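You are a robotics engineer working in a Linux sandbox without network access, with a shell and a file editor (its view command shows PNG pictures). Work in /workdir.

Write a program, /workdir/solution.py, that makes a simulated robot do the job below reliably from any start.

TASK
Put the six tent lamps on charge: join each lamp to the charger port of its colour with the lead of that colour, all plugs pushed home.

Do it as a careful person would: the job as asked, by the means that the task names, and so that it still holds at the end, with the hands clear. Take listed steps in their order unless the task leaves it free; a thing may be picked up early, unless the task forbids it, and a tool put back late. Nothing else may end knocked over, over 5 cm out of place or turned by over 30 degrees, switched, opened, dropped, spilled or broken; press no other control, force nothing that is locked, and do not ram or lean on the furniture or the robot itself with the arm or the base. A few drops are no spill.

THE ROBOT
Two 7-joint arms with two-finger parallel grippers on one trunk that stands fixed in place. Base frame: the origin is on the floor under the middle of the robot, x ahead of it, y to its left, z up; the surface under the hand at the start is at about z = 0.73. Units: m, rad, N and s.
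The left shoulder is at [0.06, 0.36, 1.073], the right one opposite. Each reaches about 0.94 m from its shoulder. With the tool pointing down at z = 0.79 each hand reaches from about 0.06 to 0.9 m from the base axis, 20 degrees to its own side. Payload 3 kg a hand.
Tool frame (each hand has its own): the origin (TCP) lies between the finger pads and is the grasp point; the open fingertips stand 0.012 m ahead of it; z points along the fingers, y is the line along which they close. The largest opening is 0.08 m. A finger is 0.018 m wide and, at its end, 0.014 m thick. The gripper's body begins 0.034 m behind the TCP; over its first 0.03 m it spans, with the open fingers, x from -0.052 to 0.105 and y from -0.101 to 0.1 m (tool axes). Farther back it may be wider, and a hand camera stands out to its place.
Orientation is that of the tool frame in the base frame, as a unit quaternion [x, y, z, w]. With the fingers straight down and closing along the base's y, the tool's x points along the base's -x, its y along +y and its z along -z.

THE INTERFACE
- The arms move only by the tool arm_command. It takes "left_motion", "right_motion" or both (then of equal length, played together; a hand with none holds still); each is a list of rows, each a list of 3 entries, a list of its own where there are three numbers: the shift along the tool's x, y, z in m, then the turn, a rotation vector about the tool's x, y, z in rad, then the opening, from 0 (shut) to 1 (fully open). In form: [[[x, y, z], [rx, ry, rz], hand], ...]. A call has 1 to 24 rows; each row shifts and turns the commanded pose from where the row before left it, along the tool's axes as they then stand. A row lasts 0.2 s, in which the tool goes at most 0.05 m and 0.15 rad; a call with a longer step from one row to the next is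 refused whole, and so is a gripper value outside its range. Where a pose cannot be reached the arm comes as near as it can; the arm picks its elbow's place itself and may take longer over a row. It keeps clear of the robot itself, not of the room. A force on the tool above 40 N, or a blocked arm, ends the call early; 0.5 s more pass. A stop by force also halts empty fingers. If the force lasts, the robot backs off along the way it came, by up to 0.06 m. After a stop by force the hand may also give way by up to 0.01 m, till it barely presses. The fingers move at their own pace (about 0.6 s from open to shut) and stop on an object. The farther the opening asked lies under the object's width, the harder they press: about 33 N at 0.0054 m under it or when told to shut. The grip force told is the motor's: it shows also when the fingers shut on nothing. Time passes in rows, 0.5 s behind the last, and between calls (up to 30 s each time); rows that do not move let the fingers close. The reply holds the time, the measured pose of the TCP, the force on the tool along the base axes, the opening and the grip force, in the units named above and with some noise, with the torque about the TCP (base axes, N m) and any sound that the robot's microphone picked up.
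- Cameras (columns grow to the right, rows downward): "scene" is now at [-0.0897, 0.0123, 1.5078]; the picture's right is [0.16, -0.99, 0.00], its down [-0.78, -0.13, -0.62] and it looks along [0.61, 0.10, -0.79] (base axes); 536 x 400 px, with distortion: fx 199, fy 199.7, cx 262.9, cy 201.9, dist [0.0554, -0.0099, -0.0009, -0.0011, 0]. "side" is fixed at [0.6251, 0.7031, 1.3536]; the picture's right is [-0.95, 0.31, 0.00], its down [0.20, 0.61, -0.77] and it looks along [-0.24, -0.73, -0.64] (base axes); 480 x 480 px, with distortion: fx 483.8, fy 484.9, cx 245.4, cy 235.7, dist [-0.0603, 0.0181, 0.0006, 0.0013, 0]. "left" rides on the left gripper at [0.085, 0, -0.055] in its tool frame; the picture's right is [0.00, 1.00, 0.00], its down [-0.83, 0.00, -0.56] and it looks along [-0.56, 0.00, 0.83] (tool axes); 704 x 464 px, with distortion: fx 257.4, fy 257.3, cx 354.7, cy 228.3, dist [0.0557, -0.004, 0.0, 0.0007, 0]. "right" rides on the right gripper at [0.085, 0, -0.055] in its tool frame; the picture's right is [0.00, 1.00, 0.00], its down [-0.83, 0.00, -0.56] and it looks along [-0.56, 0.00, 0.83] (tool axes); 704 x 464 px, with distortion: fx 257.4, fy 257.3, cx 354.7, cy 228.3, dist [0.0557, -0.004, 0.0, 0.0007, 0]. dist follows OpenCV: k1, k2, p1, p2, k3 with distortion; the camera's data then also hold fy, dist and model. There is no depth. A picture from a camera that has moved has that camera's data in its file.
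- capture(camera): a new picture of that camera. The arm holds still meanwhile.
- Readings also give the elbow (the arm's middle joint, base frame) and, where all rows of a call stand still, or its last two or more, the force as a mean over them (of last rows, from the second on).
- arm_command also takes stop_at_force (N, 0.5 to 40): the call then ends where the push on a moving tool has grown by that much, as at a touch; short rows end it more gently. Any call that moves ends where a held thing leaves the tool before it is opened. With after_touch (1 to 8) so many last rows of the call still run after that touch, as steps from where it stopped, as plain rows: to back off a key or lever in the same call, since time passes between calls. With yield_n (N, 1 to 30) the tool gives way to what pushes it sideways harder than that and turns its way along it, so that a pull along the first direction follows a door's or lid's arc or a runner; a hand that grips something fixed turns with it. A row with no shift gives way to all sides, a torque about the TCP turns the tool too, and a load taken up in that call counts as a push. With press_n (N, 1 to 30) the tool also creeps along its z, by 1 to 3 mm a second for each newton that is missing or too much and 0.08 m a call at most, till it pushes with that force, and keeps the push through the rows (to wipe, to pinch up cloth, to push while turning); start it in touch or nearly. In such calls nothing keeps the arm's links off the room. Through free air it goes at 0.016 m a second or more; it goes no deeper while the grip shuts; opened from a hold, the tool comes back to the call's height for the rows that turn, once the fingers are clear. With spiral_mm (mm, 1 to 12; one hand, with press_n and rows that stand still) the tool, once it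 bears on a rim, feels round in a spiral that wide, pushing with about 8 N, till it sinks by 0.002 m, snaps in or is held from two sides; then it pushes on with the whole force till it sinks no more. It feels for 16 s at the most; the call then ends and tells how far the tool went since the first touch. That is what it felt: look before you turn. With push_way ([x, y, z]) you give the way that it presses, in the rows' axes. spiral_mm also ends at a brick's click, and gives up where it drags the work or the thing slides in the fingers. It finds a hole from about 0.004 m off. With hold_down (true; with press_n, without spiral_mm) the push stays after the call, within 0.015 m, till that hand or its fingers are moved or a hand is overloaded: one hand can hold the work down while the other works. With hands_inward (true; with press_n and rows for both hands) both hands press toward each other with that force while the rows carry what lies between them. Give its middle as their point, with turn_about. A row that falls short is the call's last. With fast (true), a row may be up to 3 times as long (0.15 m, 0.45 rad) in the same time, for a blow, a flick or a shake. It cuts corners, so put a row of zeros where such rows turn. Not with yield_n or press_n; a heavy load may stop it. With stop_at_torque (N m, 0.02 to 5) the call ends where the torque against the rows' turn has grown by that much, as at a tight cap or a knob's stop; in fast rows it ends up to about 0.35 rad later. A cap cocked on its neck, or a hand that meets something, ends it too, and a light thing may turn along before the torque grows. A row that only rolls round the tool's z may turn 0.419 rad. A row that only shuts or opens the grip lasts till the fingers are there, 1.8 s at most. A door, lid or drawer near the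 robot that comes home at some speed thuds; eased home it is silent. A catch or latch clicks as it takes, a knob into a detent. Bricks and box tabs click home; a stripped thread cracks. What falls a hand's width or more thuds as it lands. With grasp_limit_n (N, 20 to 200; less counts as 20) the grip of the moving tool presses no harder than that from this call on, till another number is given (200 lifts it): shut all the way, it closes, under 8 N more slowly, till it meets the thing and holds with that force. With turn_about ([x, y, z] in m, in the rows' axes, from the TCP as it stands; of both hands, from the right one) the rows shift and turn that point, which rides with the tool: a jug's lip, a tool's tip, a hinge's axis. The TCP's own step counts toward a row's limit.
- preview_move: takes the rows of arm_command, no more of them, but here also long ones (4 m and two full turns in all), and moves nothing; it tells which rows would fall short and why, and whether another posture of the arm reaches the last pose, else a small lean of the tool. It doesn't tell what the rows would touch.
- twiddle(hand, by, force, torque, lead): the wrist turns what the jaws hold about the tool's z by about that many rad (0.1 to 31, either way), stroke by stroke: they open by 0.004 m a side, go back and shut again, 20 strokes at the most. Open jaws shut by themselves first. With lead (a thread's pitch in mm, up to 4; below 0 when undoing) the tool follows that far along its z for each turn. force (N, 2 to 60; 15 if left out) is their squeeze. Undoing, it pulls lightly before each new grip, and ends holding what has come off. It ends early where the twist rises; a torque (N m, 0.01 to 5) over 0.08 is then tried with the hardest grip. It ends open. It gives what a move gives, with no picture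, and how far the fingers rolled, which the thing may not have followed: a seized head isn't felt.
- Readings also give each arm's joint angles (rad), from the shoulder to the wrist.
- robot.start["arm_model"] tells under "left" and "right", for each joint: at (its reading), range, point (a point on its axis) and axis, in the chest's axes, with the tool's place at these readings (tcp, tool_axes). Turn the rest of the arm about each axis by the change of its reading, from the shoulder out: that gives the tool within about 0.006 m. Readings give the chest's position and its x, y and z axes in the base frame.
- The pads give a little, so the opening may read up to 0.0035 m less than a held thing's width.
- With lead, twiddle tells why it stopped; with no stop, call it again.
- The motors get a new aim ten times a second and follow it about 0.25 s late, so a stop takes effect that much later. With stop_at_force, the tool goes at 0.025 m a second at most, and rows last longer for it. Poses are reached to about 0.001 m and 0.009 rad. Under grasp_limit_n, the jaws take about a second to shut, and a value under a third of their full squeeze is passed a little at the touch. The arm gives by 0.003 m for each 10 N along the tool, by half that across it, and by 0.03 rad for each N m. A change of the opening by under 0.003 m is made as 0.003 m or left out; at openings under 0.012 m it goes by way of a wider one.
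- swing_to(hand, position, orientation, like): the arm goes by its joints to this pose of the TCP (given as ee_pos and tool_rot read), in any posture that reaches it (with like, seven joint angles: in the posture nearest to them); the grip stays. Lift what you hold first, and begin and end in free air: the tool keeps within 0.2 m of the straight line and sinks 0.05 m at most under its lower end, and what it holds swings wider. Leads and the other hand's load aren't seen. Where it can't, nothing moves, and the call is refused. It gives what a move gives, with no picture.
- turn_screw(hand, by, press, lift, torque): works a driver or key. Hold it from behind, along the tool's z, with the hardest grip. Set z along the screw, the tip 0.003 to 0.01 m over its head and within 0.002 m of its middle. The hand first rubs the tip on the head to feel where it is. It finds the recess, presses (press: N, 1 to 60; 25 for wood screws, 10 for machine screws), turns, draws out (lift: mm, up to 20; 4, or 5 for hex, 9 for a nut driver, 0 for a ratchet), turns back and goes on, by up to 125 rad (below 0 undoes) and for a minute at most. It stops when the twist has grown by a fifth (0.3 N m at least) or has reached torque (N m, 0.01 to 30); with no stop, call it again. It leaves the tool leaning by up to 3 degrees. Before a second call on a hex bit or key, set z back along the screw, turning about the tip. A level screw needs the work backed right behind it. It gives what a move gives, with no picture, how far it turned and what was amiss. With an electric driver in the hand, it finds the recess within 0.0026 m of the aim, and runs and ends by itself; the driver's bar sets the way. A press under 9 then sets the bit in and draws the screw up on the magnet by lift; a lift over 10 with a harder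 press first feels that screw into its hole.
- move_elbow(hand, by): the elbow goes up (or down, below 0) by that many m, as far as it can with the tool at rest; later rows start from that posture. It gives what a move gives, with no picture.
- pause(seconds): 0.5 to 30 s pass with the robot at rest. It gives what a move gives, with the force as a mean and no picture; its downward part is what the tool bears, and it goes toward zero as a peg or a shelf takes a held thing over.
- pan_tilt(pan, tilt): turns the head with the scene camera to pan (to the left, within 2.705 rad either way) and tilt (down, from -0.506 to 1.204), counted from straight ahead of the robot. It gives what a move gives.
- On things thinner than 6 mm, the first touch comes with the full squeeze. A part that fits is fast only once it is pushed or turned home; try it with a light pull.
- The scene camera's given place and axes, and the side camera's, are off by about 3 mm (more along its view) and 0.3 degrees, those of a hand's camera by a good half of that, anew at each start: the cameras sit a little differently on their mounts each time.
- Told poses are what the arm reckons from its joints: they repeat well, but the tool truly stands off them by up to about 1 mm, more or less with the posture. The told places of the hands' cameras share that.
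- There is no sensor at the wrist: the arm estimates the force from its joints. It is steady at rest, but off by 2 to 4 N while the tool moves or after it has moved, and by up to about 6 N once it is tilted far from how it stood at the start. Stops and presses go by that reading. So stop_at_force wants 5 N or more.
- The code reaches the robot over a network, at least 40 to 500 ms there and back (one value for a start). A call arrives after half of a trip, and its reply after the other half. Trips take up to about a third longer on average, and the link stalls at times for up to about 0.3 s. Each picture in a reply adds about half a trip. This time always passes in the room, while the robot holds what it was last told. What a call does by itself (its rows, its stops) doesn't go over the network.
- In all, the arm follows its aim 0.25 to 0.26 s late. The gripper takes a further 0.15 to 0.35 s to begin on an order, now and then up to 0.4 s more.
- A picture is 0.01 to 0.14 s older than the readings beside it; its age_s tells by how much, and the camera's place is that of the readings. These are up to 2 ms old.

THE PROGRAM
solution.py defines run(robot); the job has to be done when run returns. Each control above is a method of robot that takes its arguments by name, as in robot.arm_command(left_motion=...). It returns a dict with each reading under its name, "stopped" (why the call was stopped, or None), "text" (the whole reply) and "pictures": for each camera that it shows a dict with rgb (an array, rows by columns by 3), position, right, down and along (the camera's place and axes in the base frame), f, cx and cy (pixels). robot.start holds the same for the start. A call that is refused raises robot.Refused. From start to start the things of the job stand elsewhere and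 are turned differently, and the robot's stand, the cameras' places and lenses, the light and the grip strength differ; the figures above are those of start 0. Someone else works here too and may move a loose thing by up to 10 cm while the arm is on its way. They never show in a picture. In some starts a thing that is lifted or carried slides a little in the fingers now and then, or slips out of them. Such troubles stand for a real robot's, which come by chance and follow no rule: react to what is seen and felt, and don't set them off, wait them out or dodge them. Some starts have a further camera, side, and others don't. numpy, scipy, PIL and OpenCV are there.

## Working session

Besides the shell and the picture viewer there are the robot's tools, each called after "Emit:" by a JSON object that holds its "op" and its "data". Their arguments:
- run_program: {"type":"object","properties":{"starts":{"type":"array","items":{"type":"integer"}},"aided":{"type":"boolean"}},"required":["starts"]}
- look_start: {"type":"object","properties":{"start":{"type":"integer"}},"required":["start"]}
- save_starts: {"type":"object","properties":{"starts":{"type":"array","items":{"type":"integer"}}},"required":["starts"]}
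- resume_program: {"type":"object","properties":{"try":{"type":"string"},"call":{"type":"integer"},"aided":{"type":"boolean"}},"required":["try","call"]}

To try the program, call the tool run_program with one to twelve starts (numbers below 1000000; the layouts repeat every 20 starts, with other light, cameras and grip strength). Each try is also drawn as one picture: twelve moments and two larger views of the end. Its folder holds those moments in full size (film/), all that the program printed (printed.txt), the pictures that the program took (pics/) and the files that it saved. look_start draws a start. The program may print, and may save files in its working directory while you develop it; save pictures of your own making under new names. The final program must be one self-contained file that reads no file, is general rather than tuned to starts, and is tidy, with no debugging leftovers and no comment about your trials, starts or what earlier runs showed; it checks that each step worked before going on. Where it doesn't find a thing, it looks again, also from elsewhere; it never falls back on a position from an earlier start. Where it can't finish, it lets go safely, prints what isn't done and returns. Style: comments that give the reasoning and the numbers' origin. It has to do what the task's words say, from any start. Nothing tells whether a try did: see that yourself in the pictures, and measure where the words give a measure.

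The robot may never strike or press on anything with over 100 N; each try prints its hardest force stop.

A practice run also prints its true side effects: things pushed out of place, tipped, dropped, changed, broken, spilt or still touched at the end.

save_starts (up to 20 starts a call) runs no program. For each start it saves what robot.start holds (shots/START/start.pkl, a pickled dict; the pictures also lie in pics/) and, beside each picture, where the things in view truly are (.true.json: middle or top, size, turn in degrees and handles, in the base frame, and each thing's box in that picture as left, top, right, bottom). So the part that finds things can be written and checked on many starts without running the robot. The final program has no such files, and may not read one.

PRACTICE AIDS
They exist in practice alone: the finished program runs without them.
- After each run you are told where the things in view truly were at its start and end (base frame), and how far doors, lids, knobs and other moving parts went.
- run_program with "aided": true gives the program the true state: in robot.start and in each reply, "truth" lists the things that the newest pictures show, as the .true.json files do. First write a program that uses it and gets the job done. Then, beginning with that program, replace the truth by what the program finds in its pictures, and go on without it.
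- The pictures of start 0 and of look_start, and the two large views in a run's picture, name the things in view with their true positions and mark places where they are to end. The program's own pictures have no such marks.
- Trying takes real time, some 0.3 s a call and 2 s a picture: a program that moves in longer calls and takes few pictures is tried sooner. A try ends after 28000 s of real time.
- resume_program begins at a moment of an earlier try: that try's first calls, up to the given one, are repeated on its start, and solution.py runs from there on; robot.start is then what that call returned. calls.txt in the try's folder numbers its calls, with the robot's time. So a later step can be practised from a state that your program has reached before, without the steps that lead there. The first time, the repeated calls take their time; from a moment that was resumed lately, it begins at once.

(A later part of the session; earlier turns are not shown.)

```bash
cd /workdir; cat src/g_job.py
```

```text
# ------------------------------------------------------------------------------------ the job

HOLES = [(kind, colour) for colour in COLOURS for kind in FACE]
PIN = PIN_TIP - BODY
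AT_LATCH = 0.005                           # how far a pin goes in before the latch resists
HANG = np.array([0.05, 0.0, -0.455])       # the lower plug's tip, from a level hand that holds the upper one
# Where the pin tries for its hole. The hole catches it from 2 mm off. The jaws centre the plug
# along y, so the doubt is mostly along x.
PECKS = 0.003 * np.array([(0, 0, 0), (1, 0, 0), (-1, 0, 0), (2, 0, 0), (-2, 0, 0), (0, 1, 0), (0, -1, 0),
                          (1, 1, 0), (1, -1, 0), (-1, -1, 0), (-1, 1, 0), (3, 0, 0)])
ROUNDS = 36                                # three for each plug


def mate(key):
    """The hole for the other end of the same lead."""
    return 'lamp' if key[0] == 'port' else 'port', key[1]


class Job:
    def __init__(self, robot):
        self.rig = Rig(robot)
        self.holes, self.filled, self.doubtful = {}, set(), set()
        self.failures, self.spots = [], {colour: [] for colour in COLOURS}
        self.holding = None

    # ---- looking

    def look_from(self, middle, apart, height, yaw, pitch):
        """A picture from each hand, the cameras so far to either side of a point."""
        rig = self.rig
        rig.move_both({hand: [rig.in_reach(hand, camera_pose([middle[0], middle[1] + side * apart, height], side * yaw, pitch))]
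                       for hand, side in SIDE.items()})
        return [rig.look(hand) for hand in SIDE]

    def look_down(self, shift=(-0.06, 0.0), apart=0.2):
        """Both hands look straight down from 0.34 m, one on each half of the table."""
        return self.look_from(self.middle[:2] + shift, apart, TABLE + 0.34, 0, 32 * DEG)

    def look_at_row(self):
        """The hands stand in front of the row, so that the fingers hide none of it."""
        return self.look_from(self.middle[:2] - [0.04, 0], 0.18, TABLE + 0.33, 0, 14 * DEG)

    def find_row(self):
        """Find the twelve holes and the table, and calibrate the hand cameras on the holes."""
        rig, views, sightings = self.rig, [], []

        def survey(*where):
            for view in self.look_from(*where):
                views.append(view)
                sightings.extend((view, key, pixel) for key, pixel in find_holes(view).items())
            if sightings:
                self.holes, rig.mount = adjust(sightings)
            return [point for (kind, _), point in self.holes.items() if kind == 'port']

        rig.opening = {hand: PLUG_OPENING for hand in SIDE}
        for middle in ((0.6, 0.0), (0.45, 0.1), (0.72, -0.1), (0.72, 0.15), (0.45, -0.15)):
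            ports = survey(middle, 0.2, TABLE + 0.4, 0, 12 * DEG)
            if len(ports) >= 4:
                break
        else:
            raise Setback('the charger was not found')
        middle = np.mean(ports, axis=0)[:2]
        survey(middle - [0.01, 0], 0.2, TABLE + 0.32, 70 * DEG, 20 * DEG)
        for shift in ((-0.04, 0), (-0.08, 0.06), (-0.01, -0.06), (-0.08, -0.06), (-0.01, 0.06)):
            ports = survey(middle + shift, 0.18, TABLE + 0.31, 0, 14 * DEG)
            if all(sum(seen == key for _, seen, _ in sightings) >= 2 for key in HOLES):
                break
        self.middle = np.mean(ports, axis=0)
        views += self.look_down()
        self.outline = table_outline(views, self.middle)
        return views[-2:]

    def blocks(self):
        return row_blocks(self.holes, self.filled)

    def table_map(self, views):
        """From beyond the table's edge to the row, and a lead's length past the outer lamps."""
        return TableMap(views, self.blocks(), self.outline, Plan(self.middle - [0.34, 0.62, 0], self.middle + [0.04, 0.62, 0]))

    def review_holes(self, views):
        """A hole that shows open has no plug in it, and one that shows elsewhere has been moved."""
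        for view in views:
            for key, pixel in find_holes(view).items():
                point = view.on_plane(pixel, FACE[key[0]])
                off = np.linalg.norm(point - self.holes.get(key, point + UP))
                if key in self.filled and off < 0.003:
                    self.filled.remove(key)
                elif key not in self.filled and 0.006 < off < 0.12:
                    self.holes[key] = point

    # ---- choosing

    def strain(self, hand, pose):
        """A cost for poses near the end of the arm's reach or of the wrist's turn."""
        stretch = self.rig.stretch(hand, pose)
        if not FOLDED + 0.005 < stretch < REACH:
            return np.inf
        return ramp(stretch, 0.55, REACH) + ramp(-stretch, -0.3, -FOLDED) + 1.5 * ramp(SIDE[hand] * pose[3], 100 * DEG, 140 * DEG)

    def history(self, hand, point):
        """A cost for trying again what has failed at this place."""
        return sum((3 if hand == who else 1.5) for who, where in self.failures if np.linalg.norm((where - point)[:2]) < 0.015)

    def hole_strain(self, hand, key):
        return self.strain(hand, upright(USUAL_HOLD, self.holes[key] - PIN * UP))

    def plug_options(self, table, plugs, key):
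        leads, lumps, blocks = table.leads(), table.lumps(), self.blocks()
        for plug in plugs:
            # A cable is in the way only under the fingertips, a plug under their slanting sides too.
            clutter = (5 * table.share(leads, plug.point, plug.yaw, (-0.01, 0.006), (0.0115, 0.025))
                       + 8 * table.share(lumps, plug.point, plug.yaw, (-0.02, 0.013), (0.0115, 0.026))
                       + 10 * table.share(table.leads(without=plug.colour), plug.point, plug.yaw, (-RELIEF, BODY - 0.002), (0, 0.006)))
            partner = next((other.point for other in plugs if other is not plug), plug.point)
            for hand, lean in itertools.product(SIDE, LEANS):
                grasp = plug_grasp(hand, plug.point, plug.yaw, lean)
                gap = room(grasp, blocks)
                if gap > CLEARANCE:
                    cost = (self.strain(hand, grasp) + self.hole_strain(hand, key) + self.history(hand, plug.point)
                            + clutter + 2 * (1 - plug.quality) + LEANS[0] - lean + 0.5 * ramp(-gap, -0.025, 0))
                    yield Record(cost=cost, step=self.connect, hand=hand, key=key, at=plug.point, plug=plug, lean=lean, partner=partner)

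    def cable_options(self, table, plugs, key):
        leads, blocks, rated = table.leads(), self.blocks(), []
        for point, yaw in table.cable_points(key[1]):
            # The shorter end is at least as long as the way to the nearest plug.
            shorter = min((np.linalg.norm(point - plug.point) - RELIEF for plug in plugs), default=0.02)
            for askew in np.radians([0, 25, -25, 42, -42, 58, -58]) if shorter > 0.01 else ():
                beside = table.share(leads, point, yaw + askew, (-0.007, 0.007), (0.011, 0.029))
                for hand, turn, pitch in itertools.product(SIDE, (0, np.pi), (-12 * DEG, -21 * DEG)):
                    grasp = cable_grasp(hand, point, yaw + askew + turn, pitch)
                    cost = (1.5 + self.strain(hand, grasp) + self.history(hand, point) + 8 * beside + 1.2 * askew ** 2
                            + 0.2 * abs(grasp[3]) + 0.5 * abs(pitch) + 0.5 * ramp(-shorter, -0.2, 0))
                    rated.append(Record(cost=cost, step=self.move_lead, hand=hand, key=key, at=point, grasp=grasp,
                                        length=CABLE_LENGTH - shorter))
        rated = sorted((option for option in rated if np.isfinite(option.cost)), key=lambda option: option.cost)
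        gaps = ((hand_gap(option.grasp, blocks, CABLE_OPENING), option) for option in rated)
        for gap, option in itertools.islice((pair for pair in gaps if pair[0] > CLEARANCE), 30):
            option.cost += ramp(-gap, -0.02, 0)
            yield option

    def first_end_options(self, table, colour):
        """Ways to begin a lead. One that lies under others would drag them along, so it waits."""
        key, plugs, buried = ('port', colour), table.plugs(colour, 2), min(table.breaks(colour), 3)
        options = list(self.plug_options(table, plugs, key))
        if min((option.cost for option in options), default=np.inf) > 2.5:
            options += self.cable_options(table, plugs, key)
        laying = {hand: self.free_spot(table, colour, hand).cost for hand in {option.hand for option in options}}
        for option in options:
            option.cost += 2 * buried + laying[option.hand]
            option.buried = buried
        return options

    def second_end_options(self, table, key):
        """Ways to finish a lead. Another one that lies across it would be carried onto the lamps."""
        plugs, buried = table.plugs(key[1], 1), min(table.breaks(key[1]), 1)
        options = list(self.plug_options(table, plugs, key))
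        for option in options:
            option.cost += 6 * buried
        if key[0] == 'lamp':
            port = self.holes[mate(key)]
            options += [Record(cost=3 + 1.5 * len(self.spots[key[1]]) + self.hole_strain(hand, mate(key)) + self.history(hand, port),
                               step=self.lay_again, hand=hand, key=mate(key), at=port, buried=buried,
                               partner=plugs[0].point if plugs else port) for hand in SIDE]
        return options

    def next_step(self, table):
        """The cheapest step. A lead with one end plugged in is finished first, as it lies on top."""
        wanted = [key for key in HOLES if key not in self.filled and key in self.holes and mate(key) in self.holes]
        options = [option for key in wanted if mate(key) in self.filled for option in self.second_end_options(table, key)]
        if min((option.cost for option in options), default=np.inf) > 11:
            options = [option for key in wanted if key[0] == 'port' and mate(key) not in self.filled
                       for option in self.first_end_options(table, key[1])]
        return min((option for option in options if option.cost < 16), key=lambda option: option.cost, default=None)

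    def free_spot(self, table, colour, hand):
        """A place for this hand to lay a plug, from which either hand can take it to its lamp.

        It lies well to one side of the port: from straight in front, the cable would loop over the
        hand and hang across its own hole. The cable draws the plug about 25 mm toward the port."""
        port, blocks = self.holes['port', colour], self.blocks()
        crowd, spots = table.crowd(colour), []
        for ahead, aside, side in itertools.product((0.19, 0.205, 0.22), (0.13, 0.155, 0.18), (1, -1)):
            point, yaw = np.array([port[0] - ahead, port[1] + side * aside, LYING]), np.arctan2(side * aside, -ahead)
            lying = point - 0.025 * heading(yaw)
            taker = min(self.strain(other, plug_grasp(other, lying, yaw, LEANS[1])) + self.hole_strain(other, ('lamp', colour))
                        for other in SIDE)
            gap = room(plug_grasp(hand, lying, yaw, LEANS[1]), blocks)
            inland = table.plan.sample(table.inland, point[None])[0]
            busy = table.plan.sample(crowd, lying[None])[0]
            used = sum(np.linalg.norm(point - earlier) < 0.04 for earlier in self.spots[colour])
            cost = (min(taker, 5) + min(self.strain(hand, pose_at(point - HANG + 0.03 * UP)), 3) + 10 * busy + 0.7 * used
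                    + 1.5 * ramp(-gap, -0.04, 0) + 2 * ramp(-inland, -0.055, -0.015) + 3 * abs(aside - 0.15))
            spots.append(Record(cost=cost, point=point, yaw=yaw, side=side))
        return min(spots, key=lambda spot: spot.cost)

    def free_line(self, table, colour, hand, length):
        """The ends of a line for this hand to lay a whole lead along, its plugs toward the middle.

        The plugs land up to 45 mm to either side of it. At 0.175 m before the row that leaves room
        for the palm beside the row, and keeps the lead from sliding over the table's edge."""
        crowd = table.crowd(colour)
        lines = [np.linspace([0, start, 0], [0, start + length, 0], 8) * SIDE[hand] + [self.middle[0] - 0.175, self.middle[1], TABLE]
                 for start in (0.08, 0.12, 0.04, 0.16, 0.0, 0.2, -0.04)]
        line = min(lines, key=lambda points: 10 * np.average(table.plan.sample(crowd, points), weights=range(8, 0, -1))
                   + min(self.strain(hand, plug_grasp(hand, points[0], -SIDE[hand] * np.pi / 2, LEANS[0])), 3))
        return line[0], line[-1]

    # ---- taking hold and carrying

    def must(self, done, what):
        if not done:
            raise Setback(what)

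    def approach(self, hand, pose, opening):
        """Come down to a pose from above the standing cables, while the other hand makes room."""
        rig, other = self.rig, OTHER[hand]
        rig.opening[hand] = opening
        above = rig.in_reach(hand, shifted(pose, (TABLE + 0.24 - pose[2]) * UP))
        self.must(rig.move_both({other: [parked(other)], hand: [above, pose]}), 'the hand could not get there')

    def feel_down(self, hand, grasp, distance=0.013):
        """Go the last of the way to a grasp slowly, and stop at a touch."""
        rig = self.rig
        self.must(rig.move(hand, backed_off(grasp, distance)), 'the hand could not get down')
        if not rig.move(hand, grasp, step=0.002, stop_at_force=8):
            self.must(np.linalg.norm((rig.pose(hand) - grasp)[:3]) < 0.005, 'something is under the fingers')
            rig.move(hand, shifted(rig.aim[hand], 0.0005 * UP))       # so that the fingers don't scrape

    def close(self, hand, widths):
        """Close, and check by the width what the jaws have."""
        width = self.rig.grip(hand, 0)
        self.must(any(low < width < high for low, high in widths), 'the jaws closed on the wrong width')
        self.holding = widths

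    def carry(self, hand, *way, smooth=False, step=0.045):
        rig = self.rig
        way = [rig.in_reach(hand, pose) for pose in way]
        done = rig.glide(hand, *way) if smooth else rig.move(hand, *way, step=step)
        self.must(rig.width(hand) > self.holding[0][0], 'the lead slipped out')
        self.must(done, 'the hand was held up')

    def close_up(self, hand, point):
        return TableMap([self.rig.look(hand)], self.blocks(), self.outline, Plan(point - 0.06, point + 0.06, 0.0005))

    def same_plug(self, hand, plug):
        """The plug as the hand sees it now, or None if it is not about where it was."""
        return next((other for other in self.close_up(hand, plug.point).plugs(plug.colour, 2)
                     if np.linalg.norm(other.point - plug.point) < 0.012 and abs(wrapped(other.yaw - plug.yaw)) < 25 * DEG), None)

    def pick_plug(self, hand, plug, lean):
        """Take a lying plug. It is looked at from close by, and once more between the fingers,
        because the hand can shift it by its cable on the way down."""
        rig = self.rig

        def grasp():
            pose = plug_grasp(hand, plug.point, plug.yaw, lean)
            pose[3] = rig.aim[hand][3] + wrapped(pose[3] - rig.aim[hand][3])
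            return pose

        self.approach(hand, backed_off(plug_grasp(hand, plug.point, plug.yaw, lean), 0.065), PLUG_OPENING)
        plug = self.same_plug(hand, plug)
        self.must(plug, 'the plug is not where it was')
        self.feel_down(hand, grasp())
        before, now = plug, self.same_plug(hand, plug)
        if now and now.quality > 0.82:            # in the fingers' shadow a poor fit misleads
            plug = now
        if np.linalg.norm(plug.point - before.point) > 0.0025:
            rig.move(hand, shifted(rig.aim[hand], 0.004 * UP))
            self.feel_down(hand, grasp(), 0.005)
        self.close(hand, PLUG_WIDTHS)
        self.hold = hold_of(plug, rig.pose(hand))

    def lay_out(self, option, table):
        """Lift the held plug till the whole lead hangs free, lay the other one on a clear spot, and
        go on to the port."""
        rig, hand, port = self.rig, option.hand, self.holes[option.key]
        spot = self.free_spot(table, option.key[1], hand)
        self.spots[option.key[1]].append(spot.point)
        touch = pose_at([*spot.point[:2], TABLE] - HANG)
        self.carry(hand, shifted(rig.aim[hand], 0.1 * UP))
        # Straight up from the other plug, so as not to rake the other leads, but not near the table's
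        # edge. A lead that lay across this one slides off once it has been lifted by a third of its length.
        outmost, height = (0.16, 0.15) if option.buried else (0.21, 0.03)
        under = [max(option.partner[0], self.middle[0] - outmost), option.partner[1], TABLE + height]
        self.carry(hand, pose_at(under - HANG), smooth=True)
        self.carry(hand, shifted(touch, 0.03 * UP), smooth=True)
        self.carry(hand, shifted(touch, -0.01 * UP), step=0.004)
        self.carry(hand, shifted(touch, (port - spot.point) * [0.5, 0.4, 0] - 0.15 * UP), step=0.02)
        option.partner, option.buried = spot.point, False
        rig.swing_out_elbow(hand)
        self.carry(hand, upright(self.hold, port + [-0.02, 0.05 * spot.side, 0.075]), step=0.03)

    def to_port(self, option, table):
        """Where the lead's own cable has come to lie across the port, lay the lead another way."""
        for _ in range(3):
            self.lay_out(option, table)
            if self.sight_hole(option.hand, option.key):
                break
        self.plug_in(option.hand, option.key)

    def to_lamp(self, hand, key):
        """Take the second plug over the row, so that the slack falls behind it, clear of the open holes."""
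        rig, hold = self.rig, self.hold
        anchor, start = self.holes[mate(key)], rig.aim[hand]
        self.carry(hand, shifted(start, 0.1 * UP), pose_at([anchor[0] - 0.12, (start[1] + anchor[1]) / 2, TABLE + 0.34]))
        rig.swing_out_elbow(hand)
        between = 0.6 * anchor + 0.4 * self.holes[key]
        way = [between + 0.29 * UP, between + [0.11, 0, 0.24]]
        for _ in range(3):
            way += [self.holes[key] + [0.1, 0, 0.11], self.holes[key] + 0.09 * UP]
            self.carry(hand, *(upright(hold, place) for place in way), step=0.03)
            if self.sight_hole(hand, key):
                break
            way = way[-1:]
        self.plug_in(hand, key)

    def put_down(self, hand, colour, table):
        rig = self.rig
        spot = self.free_spot(table, colour, hand)
        pose = shifted(plug_grasp(hand, spot.point, spot.yaw, self.hold.lean), 0.003 * UP)
        rig.rise(hand, TABLE + 0.23)
        rig.move(hand, shifted(pose, 0.2 * UP), shifted(pose, 0.015 * UP))
        rig.move(hand, pose, step=0.004, stop_at_force=8)

    # ---- plugging in

    def sight_hole(self, hand, key):
        """Hover over the hole and tell whether it is there and bare: a cable across it would be
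        caught under the plug."""
        for _ in range(3):
            self.carry(hand, upright(self.hold, self.holes[key] + 0.055 * UP), step=0.03)
            view = self.rig.look(hand)
            pixel = find_holes(view).get(key)
            if pixel is None:
                break
            # From this low the view fixes y to 1 mm, but x only to 10 mm.
            off = view.on_plane(pixel, FACE[key[0]]) - self.holes[key]
            if abs(off[0]) < 0.014 and abs(off[1]) < 0.004:
                self.holes[key] = self.holes[key] + off * [0, 0.5, 0]
                return True
            self.holes[key] = self.holes[key] + off
        return False

    def feel_for_hole(self, hand, key):
        """Get the pin into the hole; gives the height of the hand with the tip level with the face.

        A lamp stands loose in its rack and would rock along with a pin that rubs over it, so the
        pin only dabs. A touch 10 mm beside the hole tells where the face is, however the plug sits."""
        rig, level = self.rig, upright(self.hold, self.holes[key])
        beside = shifted(level, [-0.01, 0, 0])
        self.carry(hand, shifted(beside, 0.01 * UP), step=0.02)
        rig.move(hand, shifted(beside, -0.012 * UP), step=0.002, stop_at_force=8)
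        self.must(rig.reading['stopped'], f'the {key[0]} was not felt')
        level[2] = rig.pose(hand)[2]
        for offset in PECKS:
            # Asked 5 mm down, the pin goes 3 mm into the hole, or stays on the face with 12 N.
            lifted, above = rig.aim[hand].copy(), shifted(level, offset + 0.003 * UP)
            lifted[2] = above[2]
            self.must(rig.move(hand, lifted, lifted, above, above, shifted(above, -0.008 * UP), step=0.004), 'the hand was held up')
            if rig.pose(hand)[2] < level[2] - 0.0017:
                return level[2]
        raise Setback('the pin did not find the hole')

    def push(self, hand, rest):
        """Push down till the latch snaps, with 32 N at the most: each 3 mm of aim add 6 N.

        A side force jams the pin, so the hand gives way by the arm's own 0.15 mm a newton to what
        passes the 3 N by which the reading may be off."""
        rig, since = self.rig, len(self.rig.sounds)
        for _ in range(8):
            force = rig.force(hand) - rest
            shift = 0.00015 * (force - force.clip(-3, 3)) * [1, 1, 0] - 0.003 * UP
            if force[2] > (14 if rig.heard('snap', since) else 26) or not rig.move(hand, shifted(rig.aim[hand], shift)):
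                break
        rig.move(hand, rig.pose(hand))
        return rig.heard('snap', since)

    def grip_standing(self, hand, key, depth):
        """Close on a plug that stands so deep in its hole; gives the force reading before that."""
        rig = self.rig
        self.hold = USUAL_HOLD
        self.must(rig.move(hand, upright(self.hold, self.holes[key] - depth * UP), step=0.01), 'the hand was held up')
        rest = rig.force(hand)
        self.close(hand, PLUG_WIDTHS)
        return rest

    def let_go(self, hand):
        self.holding = None
        self.rig.grip(hand, 0.022)

    def plug_in(self, hand, key):
        """Stand the held plug in its hole and push it home: it has to snap and to sink by its pin's length."""
        rig = self.rig
        rest = rig.force(hand)
        face = self.feel_for_hole(hand, key)
        home = self.push(hand, rest) and rig.pose(hand)[2] < face - PIN + 0.0025
        for _ in range(2):
            if not home:
                # The plug is askew, or the fingertips have met the face. Let go, it stands straight
                # in the hole and can be taken anew; lifted, it would take a lamp along.
                self.let_go(hand)
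                home = self.push(hand, self.grip_standing(hand, key, AT_LATCH))
        if not home and key[0] == 'port':
            self.carry(hand, shifted(rig.aim[hand], 0.03 * UP), step=0.005)
            raise Setback('the plug did not snap home')
        self.filled.add(key)
        if not home:
            self.doubtful.add(key)
        self.let_go(hand)
        rig.move(hand, shifted(rig.aim[hand], [-0.05, 0, 0.02]))

    def reach_standing(self, hand, key):
        """Bring the open hand in front of a plug that stands in its hole."""
        rig, grasp = self.rig, upright(USUAL_HOLD, self.holes[key] - PIN * UP)
        self.approach(hand, pose_at(grasp[:3] + [-0.12, 0, 0.2]), 0.022)
        rig.swing_out_elbow(hand)
        self.must(rig.move(hand, shifted(grasp, [-0.05, 0, 0.03]), shifted(grasp, [-0.02, 0, 0.008])), 'the hand could not get there')

    # ---- steps

    def connect(self, option, table):
        self.pick_plug(option.hand, option.plug, option.lean)
        if mate(option.key) in self.filled:
            self.to_lamp(option.hand, option.key)
        else:
            self.to_port(option, table)

    def lay_again(self, option, table):
        """The free plug can't be taken: pull the other one out of its port and lay the lead anew."""
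        rig, hand = self.rig, option.hand
        self.reach_standing(hand, option.key)
        self.grip_standing(hand, option.key, PIN)
        self.filled.remove(option.key)
        since = len(rig.sounds)
        self.carry(hand, shifted(rig.aim[hand], 0.02 * UP), step=0.005)
        del rig.sounds[since:]
        self.to_port(option, table)

    def move_lead(self, option, table):
        """No plug can be taken where it lies: lift the lead by its cable and lay it out in the open."""
        rig, hand, colour, length = self.rig, option.hand, option.key[1], option.length
        first, last = self.free_line(table, colour, hand, 0.7 * length)
        self.approach(hand, shifted(option.grasp, 0.07 * UP), CABLE_OPENING)
        shift = min((point - option.at for point, _ in self.close_up(hand, option.at).cable_points(colour)),
                    key=np.linalg.norm, default=UP)
        self.must(np.linalg.norm(shift) < 0.008, 'the cable is not where it was')
        self.feel_down(hand, shifted(option.grasp, shift))
        self.close(hand, CABLE_WIDTHS)
        touch = pose_at(first + (length + 0.05) * UP, option.grasp[3])
        self.carry(hand, shifted(rig.aim[hand], 0.12 * UP))
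        self.carry(hand, shifted(touch, 0.04 * UP), smooth=True)
        self.carry(hand, shifted(touch, -0.02 * UP), step=0.006)
        self.carry(hand, pose_at(last + 0.03 * UP, option.grasp[3]), step=0.025)

    def press_again(self, option, table):
        """Push on a plug that may have come loose."""
        rig, hand = self.rig, option.hand
        self.doubtful.remove(option.key)
        self.reach_standing(hand, option.key)
        self.filled.remove(option.key)
        self.push(hand, self.grip_standing(hand, option.key, PIN - 0.002))
        self.filled.add(option.key)
        self.let_go(hand)
        rig.move(hand, shifted(rig.aim[hand], [-0.05, 0, 0.02]))

    def withdraw(self, hand, colour, table):
        """End a step, however it went: nothing in the jaws, the arm up and in its first posture."""
        rig = self.rig
        if self.holding == PLUG_WIDTHS and rig.width(hand) > PLUG_WIDTHS[0][0]:
            self.put_down(hand, colour, table)
        self.holding = None
        if rig.opening[hand] == 0:
            rig.grip(hand, CABLE_OPENING)
        rig.rise(hand, TABLE + 0.28)
        rig.opening[hand] = PLUG_OPENING
        for each in (hand, OTHER[hand]):
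            rig.settle(each, pose_at([self.middle[0] - 0.12, self.middle[1] + 0.22 * SIDE[each], TABLE + 0.3], 0, 15 * DEG))

    def choose(self, views):
        """The next step and the map it was chosen on. If none is good, look from elsewhere too."""
        for shift, apart in (((-0.15, 0), 0.14), ((-0.1, 0), 0.36), (None, None)):
            self.review_holes(views[-2:])
            table = self.table_map(views)
            option = self.next_step(table)
            if shift is None or len(self.filled) == len(HOLES) or option and option.cost < 9:
                break
            views = views + self.look_down(shift, apart)
        if option is None and self.doubtful & self.filled:
            key = min(self.doubtful & self.filled)
            option = Record(step=self.press_again, key=key, at=self.holes[key], hand=min(SIDE, key=lambda hand: self.hole_strain(hand, key)))
        return option, table

    def work(self):
        views = self.find_row()
        for _ in range(ROUNDS):
            option, table = self.choose(views)
            if option is None:
                return
            since, failures = len(self.rig.sounds), len(self.failures)
            try:
                option.step(option, table)
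            except Setback as setback:
                print(f'{option.key[1]} lead: {setback}')
                self.failures.append((option.hand, option.at))
            self.withdraw(option.hand, option.key[1], table)
            if len(self.failures) > failures:     # something may have been moved
                self.review_holes(self.look_at_row())
            if self.rig.heard('pop', since):      # the sound of a plug that leaves its latch
                self.doubtful |= self.filled
            views = self.look_down()


def run(robot):
    job = Job(robot)
    try:
        job.work()
    except Setback as setback:
        print(setback)
    job.rig.move_both({hand: [parked(hand)] for hand in SIDE})
    for kind, colour in HOLES:
        if (kind, colour) not in job.filled:
            print(f'Not done: no plug in the {colour} {kind}.')
    if len(job.filled) == len(HOLES):
        print('All six lamps are on charge.')
```

```bash
cd /workdir; cat src/a_head.py src/d_table.py src/e_rig.py src/f_grasps.py
```

```text
import itertools
from types import SimpleNamespace as Record

import cv2
import numpy as np
from scipy import ndimage, optimize, sparse, spatial
from scipy.sparse import csgraph
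from scipy.spatial.transform import Rotation

DEG = np.pi / 180
UP = np.array([0.0, 0.0, 1.0])
DOWN = np.diag([-1.0, 1.0, -1.0])       # tool axes with the fingers straight down
TABLE = 0.73


def turned(vector):
    return Rotation.from_rotvec(vector).as_matrix()


def heading(angle):
    return np.array([np.cos(angle), np.sin(angle), 0.0])


def wrapped(angle):
    return (angle + np.pi) % (2 * np.pi) - np.pi


def pose_at(point, yaw=0.0, pitch=0.0, roll=0.0):
    """A pose is x, y, z, yaw, pitch, roll. With all angles zero the fingers point down and
    close along y. Pitch above zero swings the fingertips toward the camera's side. Yaw is not
    wrapped, so a straight blend of two poses never turns the wrist through its stop."""
    return np.array([*point, yaw, pitch, roll], float)


def axes(pose):
    return Rotation.from_euler('ZXY', pose[[3, 5, 4]]).as_matrix() @ DOWN


def shifted(pose, shift):
    return pose + np.r_[shift, 0.0, 0.0, 0.0]


def blend(first, last, step=0.045, turn=0.14):
    """Poses from first (left out) to last, no farther apart than one row may go."""
    change = last - first
    count = max(np.linalg.norm(change[:3]) / step,
                (np.linalg.norm(change[3:]) + 0.4 * min(abs(change[3]), abs(change[5]))
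                 + 0.4 * abs(np.sin(last[5] + first[5])) * min(abs(change[3]), abs(change[4]))) / turn)
    count = max(1, int(np.ceil(count - 1e-9)))
    return [first + change * (i + 1) / count for i in range(count)]


# ------------------------------------------------------------------------ the charger and lamps

class Block:
    """An upright box on the table, round a point: so far in front, behind and to each side."""

    def __init__(self, origin, yaw, front, back, half, top):
        self.origin, self.top = np.append(origin[:2], 0), top
        self.rows = turned(UP * yaw).T
        self.low, self.high = np.array([-front, -half, TABLE]), np.array([back, half, top])

    def corners(self, spare=0.0):
        return self.origin + box_corners(*zip(self.low - spare, self.high + spare)) @ self.rows

    def gap(self, points):
        """Distance of points from the box, below zero inside it."""
        local = (points - self.origin) @ self.rows.T
        out = np.maximum(self.low - local, local - self.high)
        return np.linalg.norm(np.maximum(out, 0), axis=-1) + np.minimum(out.max(-1), 0)


def row_yaw(holes):
    """The direction square to the line of ports, away from the robot."""
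    ports = np.array([point for (kind, _), point in holes.items() if kind == 'port'])
    return -np.arctan(np.polyfit(ports[:, 1], ports[:, 0], 1)[0])


def row_blocks(holes, filled):
    """The charger, the lamps in their racks, and the plugs that stand in them."""
    ports = np.array([point for (kind, _), point in holes.items() if kind == 'port'])
    blocks = [Block(ports.mean(0), row_yaw(holes), 0.029, 0.075, 0.12, FACE['port'])]
    for key, point in holes.items():
        if key[0] == 'lamp':
            blocks += [Block(point, 0, 0.029, 0.029, 0.029, FACE['lamp']),
                       Block(point, 0, 0.042, 0.042, 0.046, TABLE + 0.022)]
        if key in filled:
            blocks.append(Block(point, 0, 0.007, 0.007, 0.007, point[2] + 0.04))
    return blocks


def table_outline(views, point):
    """Corners of as much of the table as the views show: the grey surface round this point."""
    plan = Plan(point - [0.45, 0.95, 0], point + [0.45, 0.95, 0], 0.002)
    wood = np.zeros(plan.shape, np.uint8)
    for view in views:
        rgb, seen = view.warp(plan.points(TABLE))
        relative = cv2.GaussianBlur(rgb, (0, 0), 1.0) / table_grey(view)
        high, low = relative.max(-1), relative.min(-1)
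        wood |= seen & (high - low < 0.13 * high) & (low > 0.62) & (high < 1.45)
    wood = cv2.morphologyEx(wood, cv2.MORPH_OPEN, np.ones((5, 5), np.uint8))
    wood = cv2.morphologyEx(wood, cv2.MORPH_CLOSE, np.ones((9, 9), np.uint8))
    parts, _ = ndimage.label(cv2.morphologyEx(wood, cv2.MORPH_OPEN, np.ones((21, 21), np.uint8)))
    largest = np.bincount(parts[parts > 0]).argmax()
    inner = ndimage.binary_erosion(parts == largest, iterations=3)
    return plan.place(cv2.convexHull(np.argwhere(inner).astype(np.int32))[:, 0])


# ----------------------------------------------------------------------------- leads on the table

# A plug, along its axis from the middle of its body: pin, body (13 mm square), strain relief.
PIN_TIP, BODY, RELIEF, PLUG_HALF = 0.023, 0.0138, 0.024, 0.0065
LYING = TABLE + PLUG_HALF
CABLE_LENGTH = 0.43


class TableMap:
    """What lies on the table, from one or more views, drawn at the height of a lying plug's axis."""

    def __init__(self, views, blocks, outline, plan):
        self.plan = plan
        points = plan.points(LYING)
        inside = np.zeros(plan.shape, np.uint8)
        cv2.fillConvexPoly(inside, plan.index(outline)[:, ::-1].round().astype(np.int32), 1)
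        best = np.full(plan.shape, np.inf)
        self.layers = {colour: np.zeros(plan.shape, np.float32) for colour in COLOURS}
        self.eye = np.zeros(plan.shape + (3,), np.float32)
        self.rgb = np.zeros(plan.shape + (3,), np.float32)
        for view in views:
            clear = view.clear.copy()
            for block in blocks:
                view.hide(block.corners(0.002), clear)
            rgb, seen = view.warp(points, clear)
            sight = points - view.position
            cost = np.linalg.norm(sight, axis=-1) ** 2 / -sight[..., 2]
            seen &= (inside > 0) & (cost < 0.8)
            if not seen.any():
                continue
            grey = table_grey(view)
            # Shading and vignetting change slowly. The upper quartile over 0.1 m follows them,
            # and neither the leads nor their shadows.
            bright = (rgb / grey).min(-1)
            skip = round(0.005 / plan.cell)
            coarse = np.where(seen, bright, np.median(bright[seen]))[::skip, ::skip]
            light = cv2.resize(ndimage.percentile_filter(coarse, 72, size=21), plan.shape[::-1]).clip(0.5)
            use = seen & (cost < best)
            for colour, layer in paint_layers(rgb, grey, light).items():
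                self.layers[colour][use] = layer[use]
            best[use], self.eye[use], self.rgb[use] = cost[use], view.position, rgb[use]
        self.seen = np.isfinite(best)
        self.inland = ndimage.distance_transform_edt(inside) * plan.cell

    def leads(self, without=None):
        return np.minimum(sum(layer for colour, layer in self.layers.items() if colour != without), 1)

    def crowd(self, colour):
        """How much of the other leads lies within a finger's reach of each place."""
        return cv2.GaussianBlur(self.leads(without=colour), (0, 0), 0.018 / self.plan.cell)

    def lumps(self):
        """The plugs without their cables: what a 9 mm disc fits into."""
        size = round(0.009 / self.plan.cell) | 1
        return cv2.morphologyEx(self.leads(), cv2.MORPH_OPEN, cv2.getStructuringElement(cv2.MORPH_ELLIPSE, (size, size)))

    def share(self, layer, point, yaw, along, across):
        """How much of two mirrored strips beside a point is covered in this layer."""
        u, v = np.meshgrid(np.linspace(*along, 15), np.outer((1, -1), np.linspace(*across, 12)))
        return self.plan.sample(layer, point + u[..., None] * heading(yaw) + v[..., None] * heading(yaw + np.pi / 2)).mean()

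    def breaks(self, colour):
        """How often other leads pass over this one: each cuts its picture in two."""
        def solid(name):                          # without colour fringes, and without the white pins
            mask = cv2.GaussianBlur(self.layers[name], (0, 0), 1.0) > 0.35
            parts, _ = ndimage.label(mask, np.ones((3, 3)))
            return mask & (np.bincount(parts.ravel())[parts] > (110 if name == 'white' else 50))

        own = solid(colour)
        others = np.any([solid(name) for name in COLOURS if name != colour], axis=0)
        joined = ndimage.binary_dilation(own, iterations=4) & ~ndimage.binary_dilation(others) | own
        parts, _ = ndimage.label(np.pad(joined | ~self.seen, 1, constant_values=True), np.ones((3, 3)))
        return max(len(np.unique(parts[1:-1, 1:-1][own & ndimage.binary_dilation(others, iterations=4)])) - 1, 0)

    def cable_points(self, colour):
        """Points along the middle of this lead's cable, each with the cable's direction."""
        layer, cell = self.layers[colour], self.plan.cell
        thin = (cv2.GaussianBlur(layer, (0, 0), 0.0015 / cell) > 0.45) & (cv2.GaussianBlur(layer, (0, 0), 0.0055 / cell) < 0.45)
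        cells = self.plan.place(np.argwhere(thin & (self.inland > 0.02)))
        found = []
        for place in cells:
            if all(np.linalg.norm(place - point[:2]) > 0.005 for point, _ in found):
                near = cells[np.linalg.norm(cells - place, axis=1) < 0.009]
                if len(near) * cell ** 2 > 0.000035:      # 12 mm of cable at the least
                    spread, ways = np.linalg.eigh(np.cov(near.T))
                    if spread[1] > 4 * spread[0]:
                        found.append((np.append(near.mean(0), TABLE), np.arctan2(ways[1, 1], ways[0, 1])))
        return found

    def plug_misfit(self, colour, spot, eye):
        """Seen minus expected outline of a plug at spot = (x, y, direction of its pin)."""
        u, v = np.mgrid[-0.029:0.0281:0.001, -0.012:0.0121:0.001]
        along, across = heading(spot[2])[:2], heading(spot[2] + np.pi / 2)[:2]
        # Seen at a slant, the body's sides add to its outline, evenly about its middle.
        slant = (spot[:2] - eye[:2]) / (eye[2] - LYING)
        sideways, endways = abs(slant @ across), abs(slant @ along)
        round_gain = np.hypot(1, sideways)
        half = 0.0035 * (1 + sideways) + 0.003 * round_gain

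        def bar(low, high, width):
            return np.prod([ramp(d, -0.0012, 0.0012) for d in (u - low, high - u, width - abs(v))], axis=0)

        shape = np.maximum.reduce([bar(-BODY - 0.005 * endways, BODY + 0.004 * endways, half),
                                   bar(-RELIEF, 0, (0.0045 + 0.13 * (u + BODY)) * round_gain),
                                   bar(-0.04, 0, 0.002 * round_gain)])
        pin = bar(BODY - 0.002, PIN_TIP, 0.0023 * round_gain) * (1 - shape)
        points = spot[:2] + u[..., None] * along + v[..., None] * across
        own = self.plan.sample(self.layers[colour], points)
        white = own if colour == 'white' else self.plan.sample(self.layers['white'], points)
        other = sum(self.plan.sample(self.layers[c], points) for c in PAINT if c != colour) + white * (colour != 'white')
        misfit = (own - shape - (pin if colour == 'white' else 0)) * (1 - 0.6 * shape * np.minimum(other, 1))
        return np.append(misfit, 0.7 * pin * (1 - white)) / np.sqrt((shape ** 2).sum())

    def plugs(self, colour, count):
        """The best fits of a lying plug of this colour, at most count of them."""
        cell = self.plan.cell
        thick = cv2.GaussianBlur(self.layers[colour], (0, 0), 0.0055 / cell)
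        size = 2 * int(0.005 / cell) + 1
        peaks = np.argwhere((thick > 0.5) & (thick == cv2.dilate(thick, np.ones((size, size), np.uint8))))
        fits = []
        for index in sorted(peaks, key=lambda i: -thick[tuple(i)])[:8]:
            eye, start = self.eye[tuple(index)], self.plan.place(index)
            if not self.seen[tuple(index)]:
                continue
            yaw = min(np.arange(24) * np.pi / 12,
                      key=lambda a: (self.plug_misfit(colour, np.append(start, a), eye) ** 2).sum())
            for guess in (yaw, yaw + np.pi):
                scale = np.array([0.001, 0.001, 0.07])
                origin = np.append(start, guess) - 10 * scale
                fit = optimize.least_squares(lambda x: self.plug_misfit(colour, origin + x * scale, eye),
                                             np.full(3, 10.0), diff_step=0.03, xtol=2e-3, ftol=1e-3, max_nfev=20)
                x, y, angle = origin + fit.x * scale
                fits.append(Record(colour=colour, point=np.array([x, y, LYING]), yaw=wrapped(angle),
                                   quality=1 - 2 * fit.cost))
        found = []
        for plug in sorted(fits, key=lambda p: -p.quality):
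            if plug.quality > 0.55 and all(np.linalg.norm(plug.point - p.point) > 0.0115 for p in found):
                found.append(plug)
        return found[:count]


# ---------------------------------------------------------------------------------- the robot

SIDE = {'left': 1, 'right': -1}
OTHER = {'left': 'right', 'right': 'left'}
FULL_OPENING = 0.08
# Shoulder to wrist: 0.72 m with the arm straight and 0.18 m with the elbow at its stop, less a margin.
REACH, FOLDED = 0.70, 0.21

# The hand as spheres (x, y, z, radius) in the tool frame: the edges of the palm, the box on its
# back, the camera and the wrist.
HAND_BODY = np.array(
    [(x * s, y, z, 0.0) for y in np.linspace(-0.1, 0.1, 21) for s in (1, -1)
     for x, z in ((0.018, -0.034), (0.03, -0.055), (0.032, -0.08), (0.032, -0.1))]
    + [(-0.052, y, z, 0.0) for y in (-0.017, 0.017) for z in (-0.046, -0.07, -0.1)]
    + [(*CAMERA, 0.024), (0, 0, -0.13, 0.048), (0, 0, -0.17, 0.05), (0, 0, -0.22, 0.06)])


def hand_gap(pose, blocks, opening=0.02):
    """The least distance between the hand at this pose and the blocks."""
    fingers = [(0, s * (opening / 2 + 0.007), z, 0.011) for s in (1, -1) for z in (0.004, -0.015)]
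    body = np.r_[HAND_BODY, fingers]
    points = pose[:3] + body[:, :3] @ axes(pose).T
    return min((block.gap(points) - body[:, 3]).min() for block in blocks)


def camera_pose(place, yaw, pitch):
    """The pose that puts the hand's camera at this place."""
    pose = pose_at(place, yaw, pitch)
    return shifted(pose, -axes(pose) @ CAMERA)


def parked(hand):
    """High and to the side, out of the other hand's way."""
    return pose_at([0.4, 0.55 * SIDE[hand], 1.1], 0, 20 * DEG)


class Setback(Exception):
    """A step did not work; the job goes on from a new look at the table."""


class Rig:
    """Absolute poses on top of the robot's relative rows."""

    def __init__(self, robot):
        self.robot, self.reading = robot, robot.start
        self.aim = {hand: np.zeros(6) for hand in SIDE}
        self.aim = {hand: self.pose(hand) for hand in SIDE}
        self.opening = {hand: FULL_OPENING for hand in SIDE}
        self.mount = {hand: np.zeros(6) for hand in SIDE}
        self.shoulder = {hand: np.add(robot.start['chest position'], robot.start['arm_model'][hand]['point'][1])
                         for hand in SIDE}
        self.posture = {hand: robot.start[hand + '_joint angles'] for hand in SIDE}
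        self.sounds = []

    def call(self, control, **arguments):
        """Use a control and keep its reply. False if it was refused, in which case nothing moved."""
        try:
            self.reading = control(**arguments)
        except self.robot.Refused:
            return False
        self.sounds += [line for line in self.reading['text'].splitlines() if line.startswith('heard')]
        return True

    def heard(self, sound, since):
        return any(sound in line for line in self.sounds[since:])

    def pose(self, hand):
        """The measured pose, with the yaw on the same turn as the aim's."""
        yaw, roll, pitch = (Rotation.from_quat(self.reading[hand + '_tool_rot'])
                            * Rotation.from_matrix(DOWN)).as_euler('ZXY')
        return pose_at(self.reading[hand + '_ee_pos'], self.aim[hand][3] + wrapped(yaw - self.aim[hand][3]), pitch, roll)

    def width(self, hand):
        return self.reading[hand + '_grip_width']

    def force(self, hand):
        return np.array(self.reading[hand + '_ft_force'])

    def stretch(self, hand, pose):
        """From shoulder to wrist, which is 0.207 m behind the TCP and 0.088 m to the side."""
        fingers = axes(pose)[:, 2]
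        span = pose[:3] - 0.207 * fingers - self.shoulder[hand]
        return np.hypot(span @ fingers, np.linalg.norm(np.cross(span, fingers)) - 0.088)

    def in_reach(self, hand, pose, farthest=REACH - 0.02):
        """A pose in free air, moved toward the shoulder or away from it till the arm can take it."""
        outward = (pose[:3] - self.shoulder[hand]) * [1, 1, 0]
        for _ in range(60):
            stretch = self.stretch(hand, pose)
            if FOLDED < stretch < farthest:
                break
            pose = shifted(pose, (0.005 if stretch <= FOLDED else -0.005) * outward / np.linalg.norm(outward))
        return pose

    def row(self, hand, first, last):
        frame = axes(first)
        return [((last - first)[:3] @ frame).tolist(),
                Rotation.from_matrix(frame.T @ axes(last)).as_rotvec().tolist(),
                float(self.opening[hand] / FULL_OPENING)]

    def steps(self, hand, way, step=0.045):
        """Poses one row apart along a way, which bends round the shoulder where it comes too near."""
        poses = [self.aim[hand]]
        for first, last in zip((self.aim[hand], *way), way):
            for pose in blend(first, last, step):
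                poses += blend(poses[-1], self.in_reach(hand, pose, np.inf), 0.049)
        return poses

    def play(self, tracks, **options):
        """Run lists of poses, one row apart. False if something stopped a hand on its way."""
        length = max(map(len, tracks.values()))
        tracks = {hand: poses + poses[-1:] * (length - len(poses)) for hand, poses in tracks.items()}
        for at in range(0, length - 1, 24):
            parts = {hand: poses[at:at + 25] for hand, poses in tracks.items()}
            motions = {hand + '_motion': [self.row(hand, a, b) for a, b in zip(poses, poses[1:])]
                       for hand, poses in parts.items()}
            if not self.call(self.robot.arm_command, **motions, **options):
                return False
            self.aim.update({hand: poses[-1] for hand, poses in parts.items()})
            # Rows count from the commanded pose, which the robot resets where it is held up.
            short = [hand for hand in parts if self.reading['stopped'] or f'{hand} hand out of reach' in self.reading['text']]
            self.aim.update({hand: self.pose(hand) for hand in short})
            if short:
                return False
        return True

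    def move(self, hand, *way, step=0.045, **options):
        return self.play({hand: self.steps(hand, way, step)}, **options)

    def move_both(self, ways):
        return self.play({hand: self.steps(hand, way) for hand, way in ways.items()})

    def glide(self, hand, pose):
        """Move with a smooth start and stop. A hanging lead swings with a period of 1.4 s; a
        raised-cosine speed over three periods leaves about 1 % of the way as swing."""
        first = self.aim[hand]
        time = np.linspace(0, 1, 1 + max(20, 2 * len(blend(first, pose))))[1:]
        return self.move(hand, *(first + share * (pose - first) for share in time - np.sin(2 * np.pi * time) / (2 * np.pi)))

    def grip(self, hand, opening):
        """Gives the width that results. A stop by force halts the fingers, so they are told again."""
        for _ in range(3):
            self.opening[hand] = opening
            if self.play({hand: [self.aim[hand]] * 2}):
                break
        return self.width(hand)

    def swing_out_elbow(self, hand):
        """With the elbow upright, tilting the fingers forward bends the wrist back to its stop.
        With the elbow off to one side, the wrist rolls over instead and keeps 0.4 rad in hand."""
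        line = self.aim[hand][:3] - self.shoulder[hand]
        aside = np.cross(line, self.reading[hand + '_elbow'] - self.shoulder[hand])[2] / np.hypot(*line[:2])
        if abs(aside) < 0.18:
            self.call(self.robot.move_elbow, hand=hand, by=-0.09)

    def rise(self, hand, height):
        """Go straight up. If the elbow has strayed so low that it bars the way, raise it first."""
        for _ in range(3):
            aim = self.aim[hand]
            if aim[2] > height - 0.005 or self.move(hand, self.in_reach(hand, shifted(aim, (height - aim[2]) * UP))):
                return
            self.call(self.robot.move_elbow, hand=hand, by=0.2)

    def settle(self, hand, pose):
        """Go to a pose high in free air, in the upright posture that the arm had at the start. This
        pose is absolute, so it also ends the drift that relative rows gather at every stop."""
        if self.call(self.robot.swing_to, hand=hand, position=pose[:3].tolist(), like=self.posture[hand],
                     orientation=Rotation.from_matrix(axes(pose)).as_quat().tolist()):
            self.aim[hand] = pose
            if self.reading['stopped']:
                self.aim[hand] = self.pose(hand)
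        else:
            self.move(hand, pose)

    def look(self, hand):
        pose = self.pose(hand)
        view = View(self.robot.capture(camera=hand)['pictures'][hand], hand, pose[:3], axes(pose), self.width(hand))
        view.remount(self.mount[hand])
        return view


# ------------------------------------------------------------------------------ ways to take hold

# A lying plug is taken with the fingers leaning 45 degrees over its cable. Leaning 45 degrees the
# other way then stands it upright, so no regrasp is needed. More lean would put the palm on the
# table. Less lean needs less room behind the plug, but lowers the camera at the hole.
LEANS = (45 * DEG, 35 * DEG)
PLUG_OPENING, CABLE_OPENING = 0.02, 0.028
# What the shut jaws read. A plug is held across its flats or its corners; between these lies a plug
# with a cable caught beside it. A cable may be held askew, and then reads wide.
PLUG_WIDTHS = ((0.0105, 0.0145), (0.016, 0.0185))
CABLE_WIDTHS = ((0.0008, 0.02),)
CLEARANCE = 0.006


def wrist_yaw(hand, yaw):
    """The turn of this yaw that the wrist can do: 200 degrees inward, 160 outward."""
    return SIDE[hand] * (wrapped(SIDE[hand] * yaw + 20 * DEG) - 20 * DEG)


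def plug_grasp(hand, point, yaw, lean):
    """The fingertips' lowest edge is 1 mm over the table. The pads sit 6 mm behind the body's middle,
    so that the fingertips are still 4 mm off the face when the plug is home."""
    return pose_at([*(point - 0.006 * heading(yaw))[:2], TABLE + 0.016], wrist_yaw(hand, yaw + np.pi), lean)


def cable_grasp(hand, point, yaw, pitch):
    """The fingertips' lowest edge, 12 mm ahead of the TCP, comes down on the table beside the cable."""
    pose = pose_at(point - 0.0005 * UP, wrist_yaw(hand, yaw), pitch)
    return shifted(pose, -axes(pose) @ [-0.009 * np.sign(pitch), 0, 0.012])


def backed_off(pose, distance):
    """Back along the fingers, and a little higher."""
    return shifted(pose, distance * (0.3 * UP - 0.8 * axes(pose)[:, 2]))


def hold_of(plug, pose):
    """How a lying plug sits in a hand that has closed on it: the jaws centre it between them."""
    return Record(tip=(plug.point + PIN_TIP * heading(plug.yaw) - pose[:3]) @ axes(pose) * [1, 0, 1], lean=pose[4])


USUAL_HOLD = hold_of(Record(point=LYING * UP, yaw=0.0), plug_grasp('left', LYING * UP, 0.0, LEANS[0]))


def upright(hold, place):
    """The pose that holds a plug upright with its tip at this place."""
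    pose = pose_at(place, 0, hold.lean - 90 * DEG)
    return shifted(pose, -axes(pose) @ hold.tip)


def room(pose, blocks):
    """The hand's least distance from the blocks at a grasp and on its way there."""
    return min(hand_gap(backed_off(pose, distance), blocks) for distance in (0, 0.03, 0.06))
```

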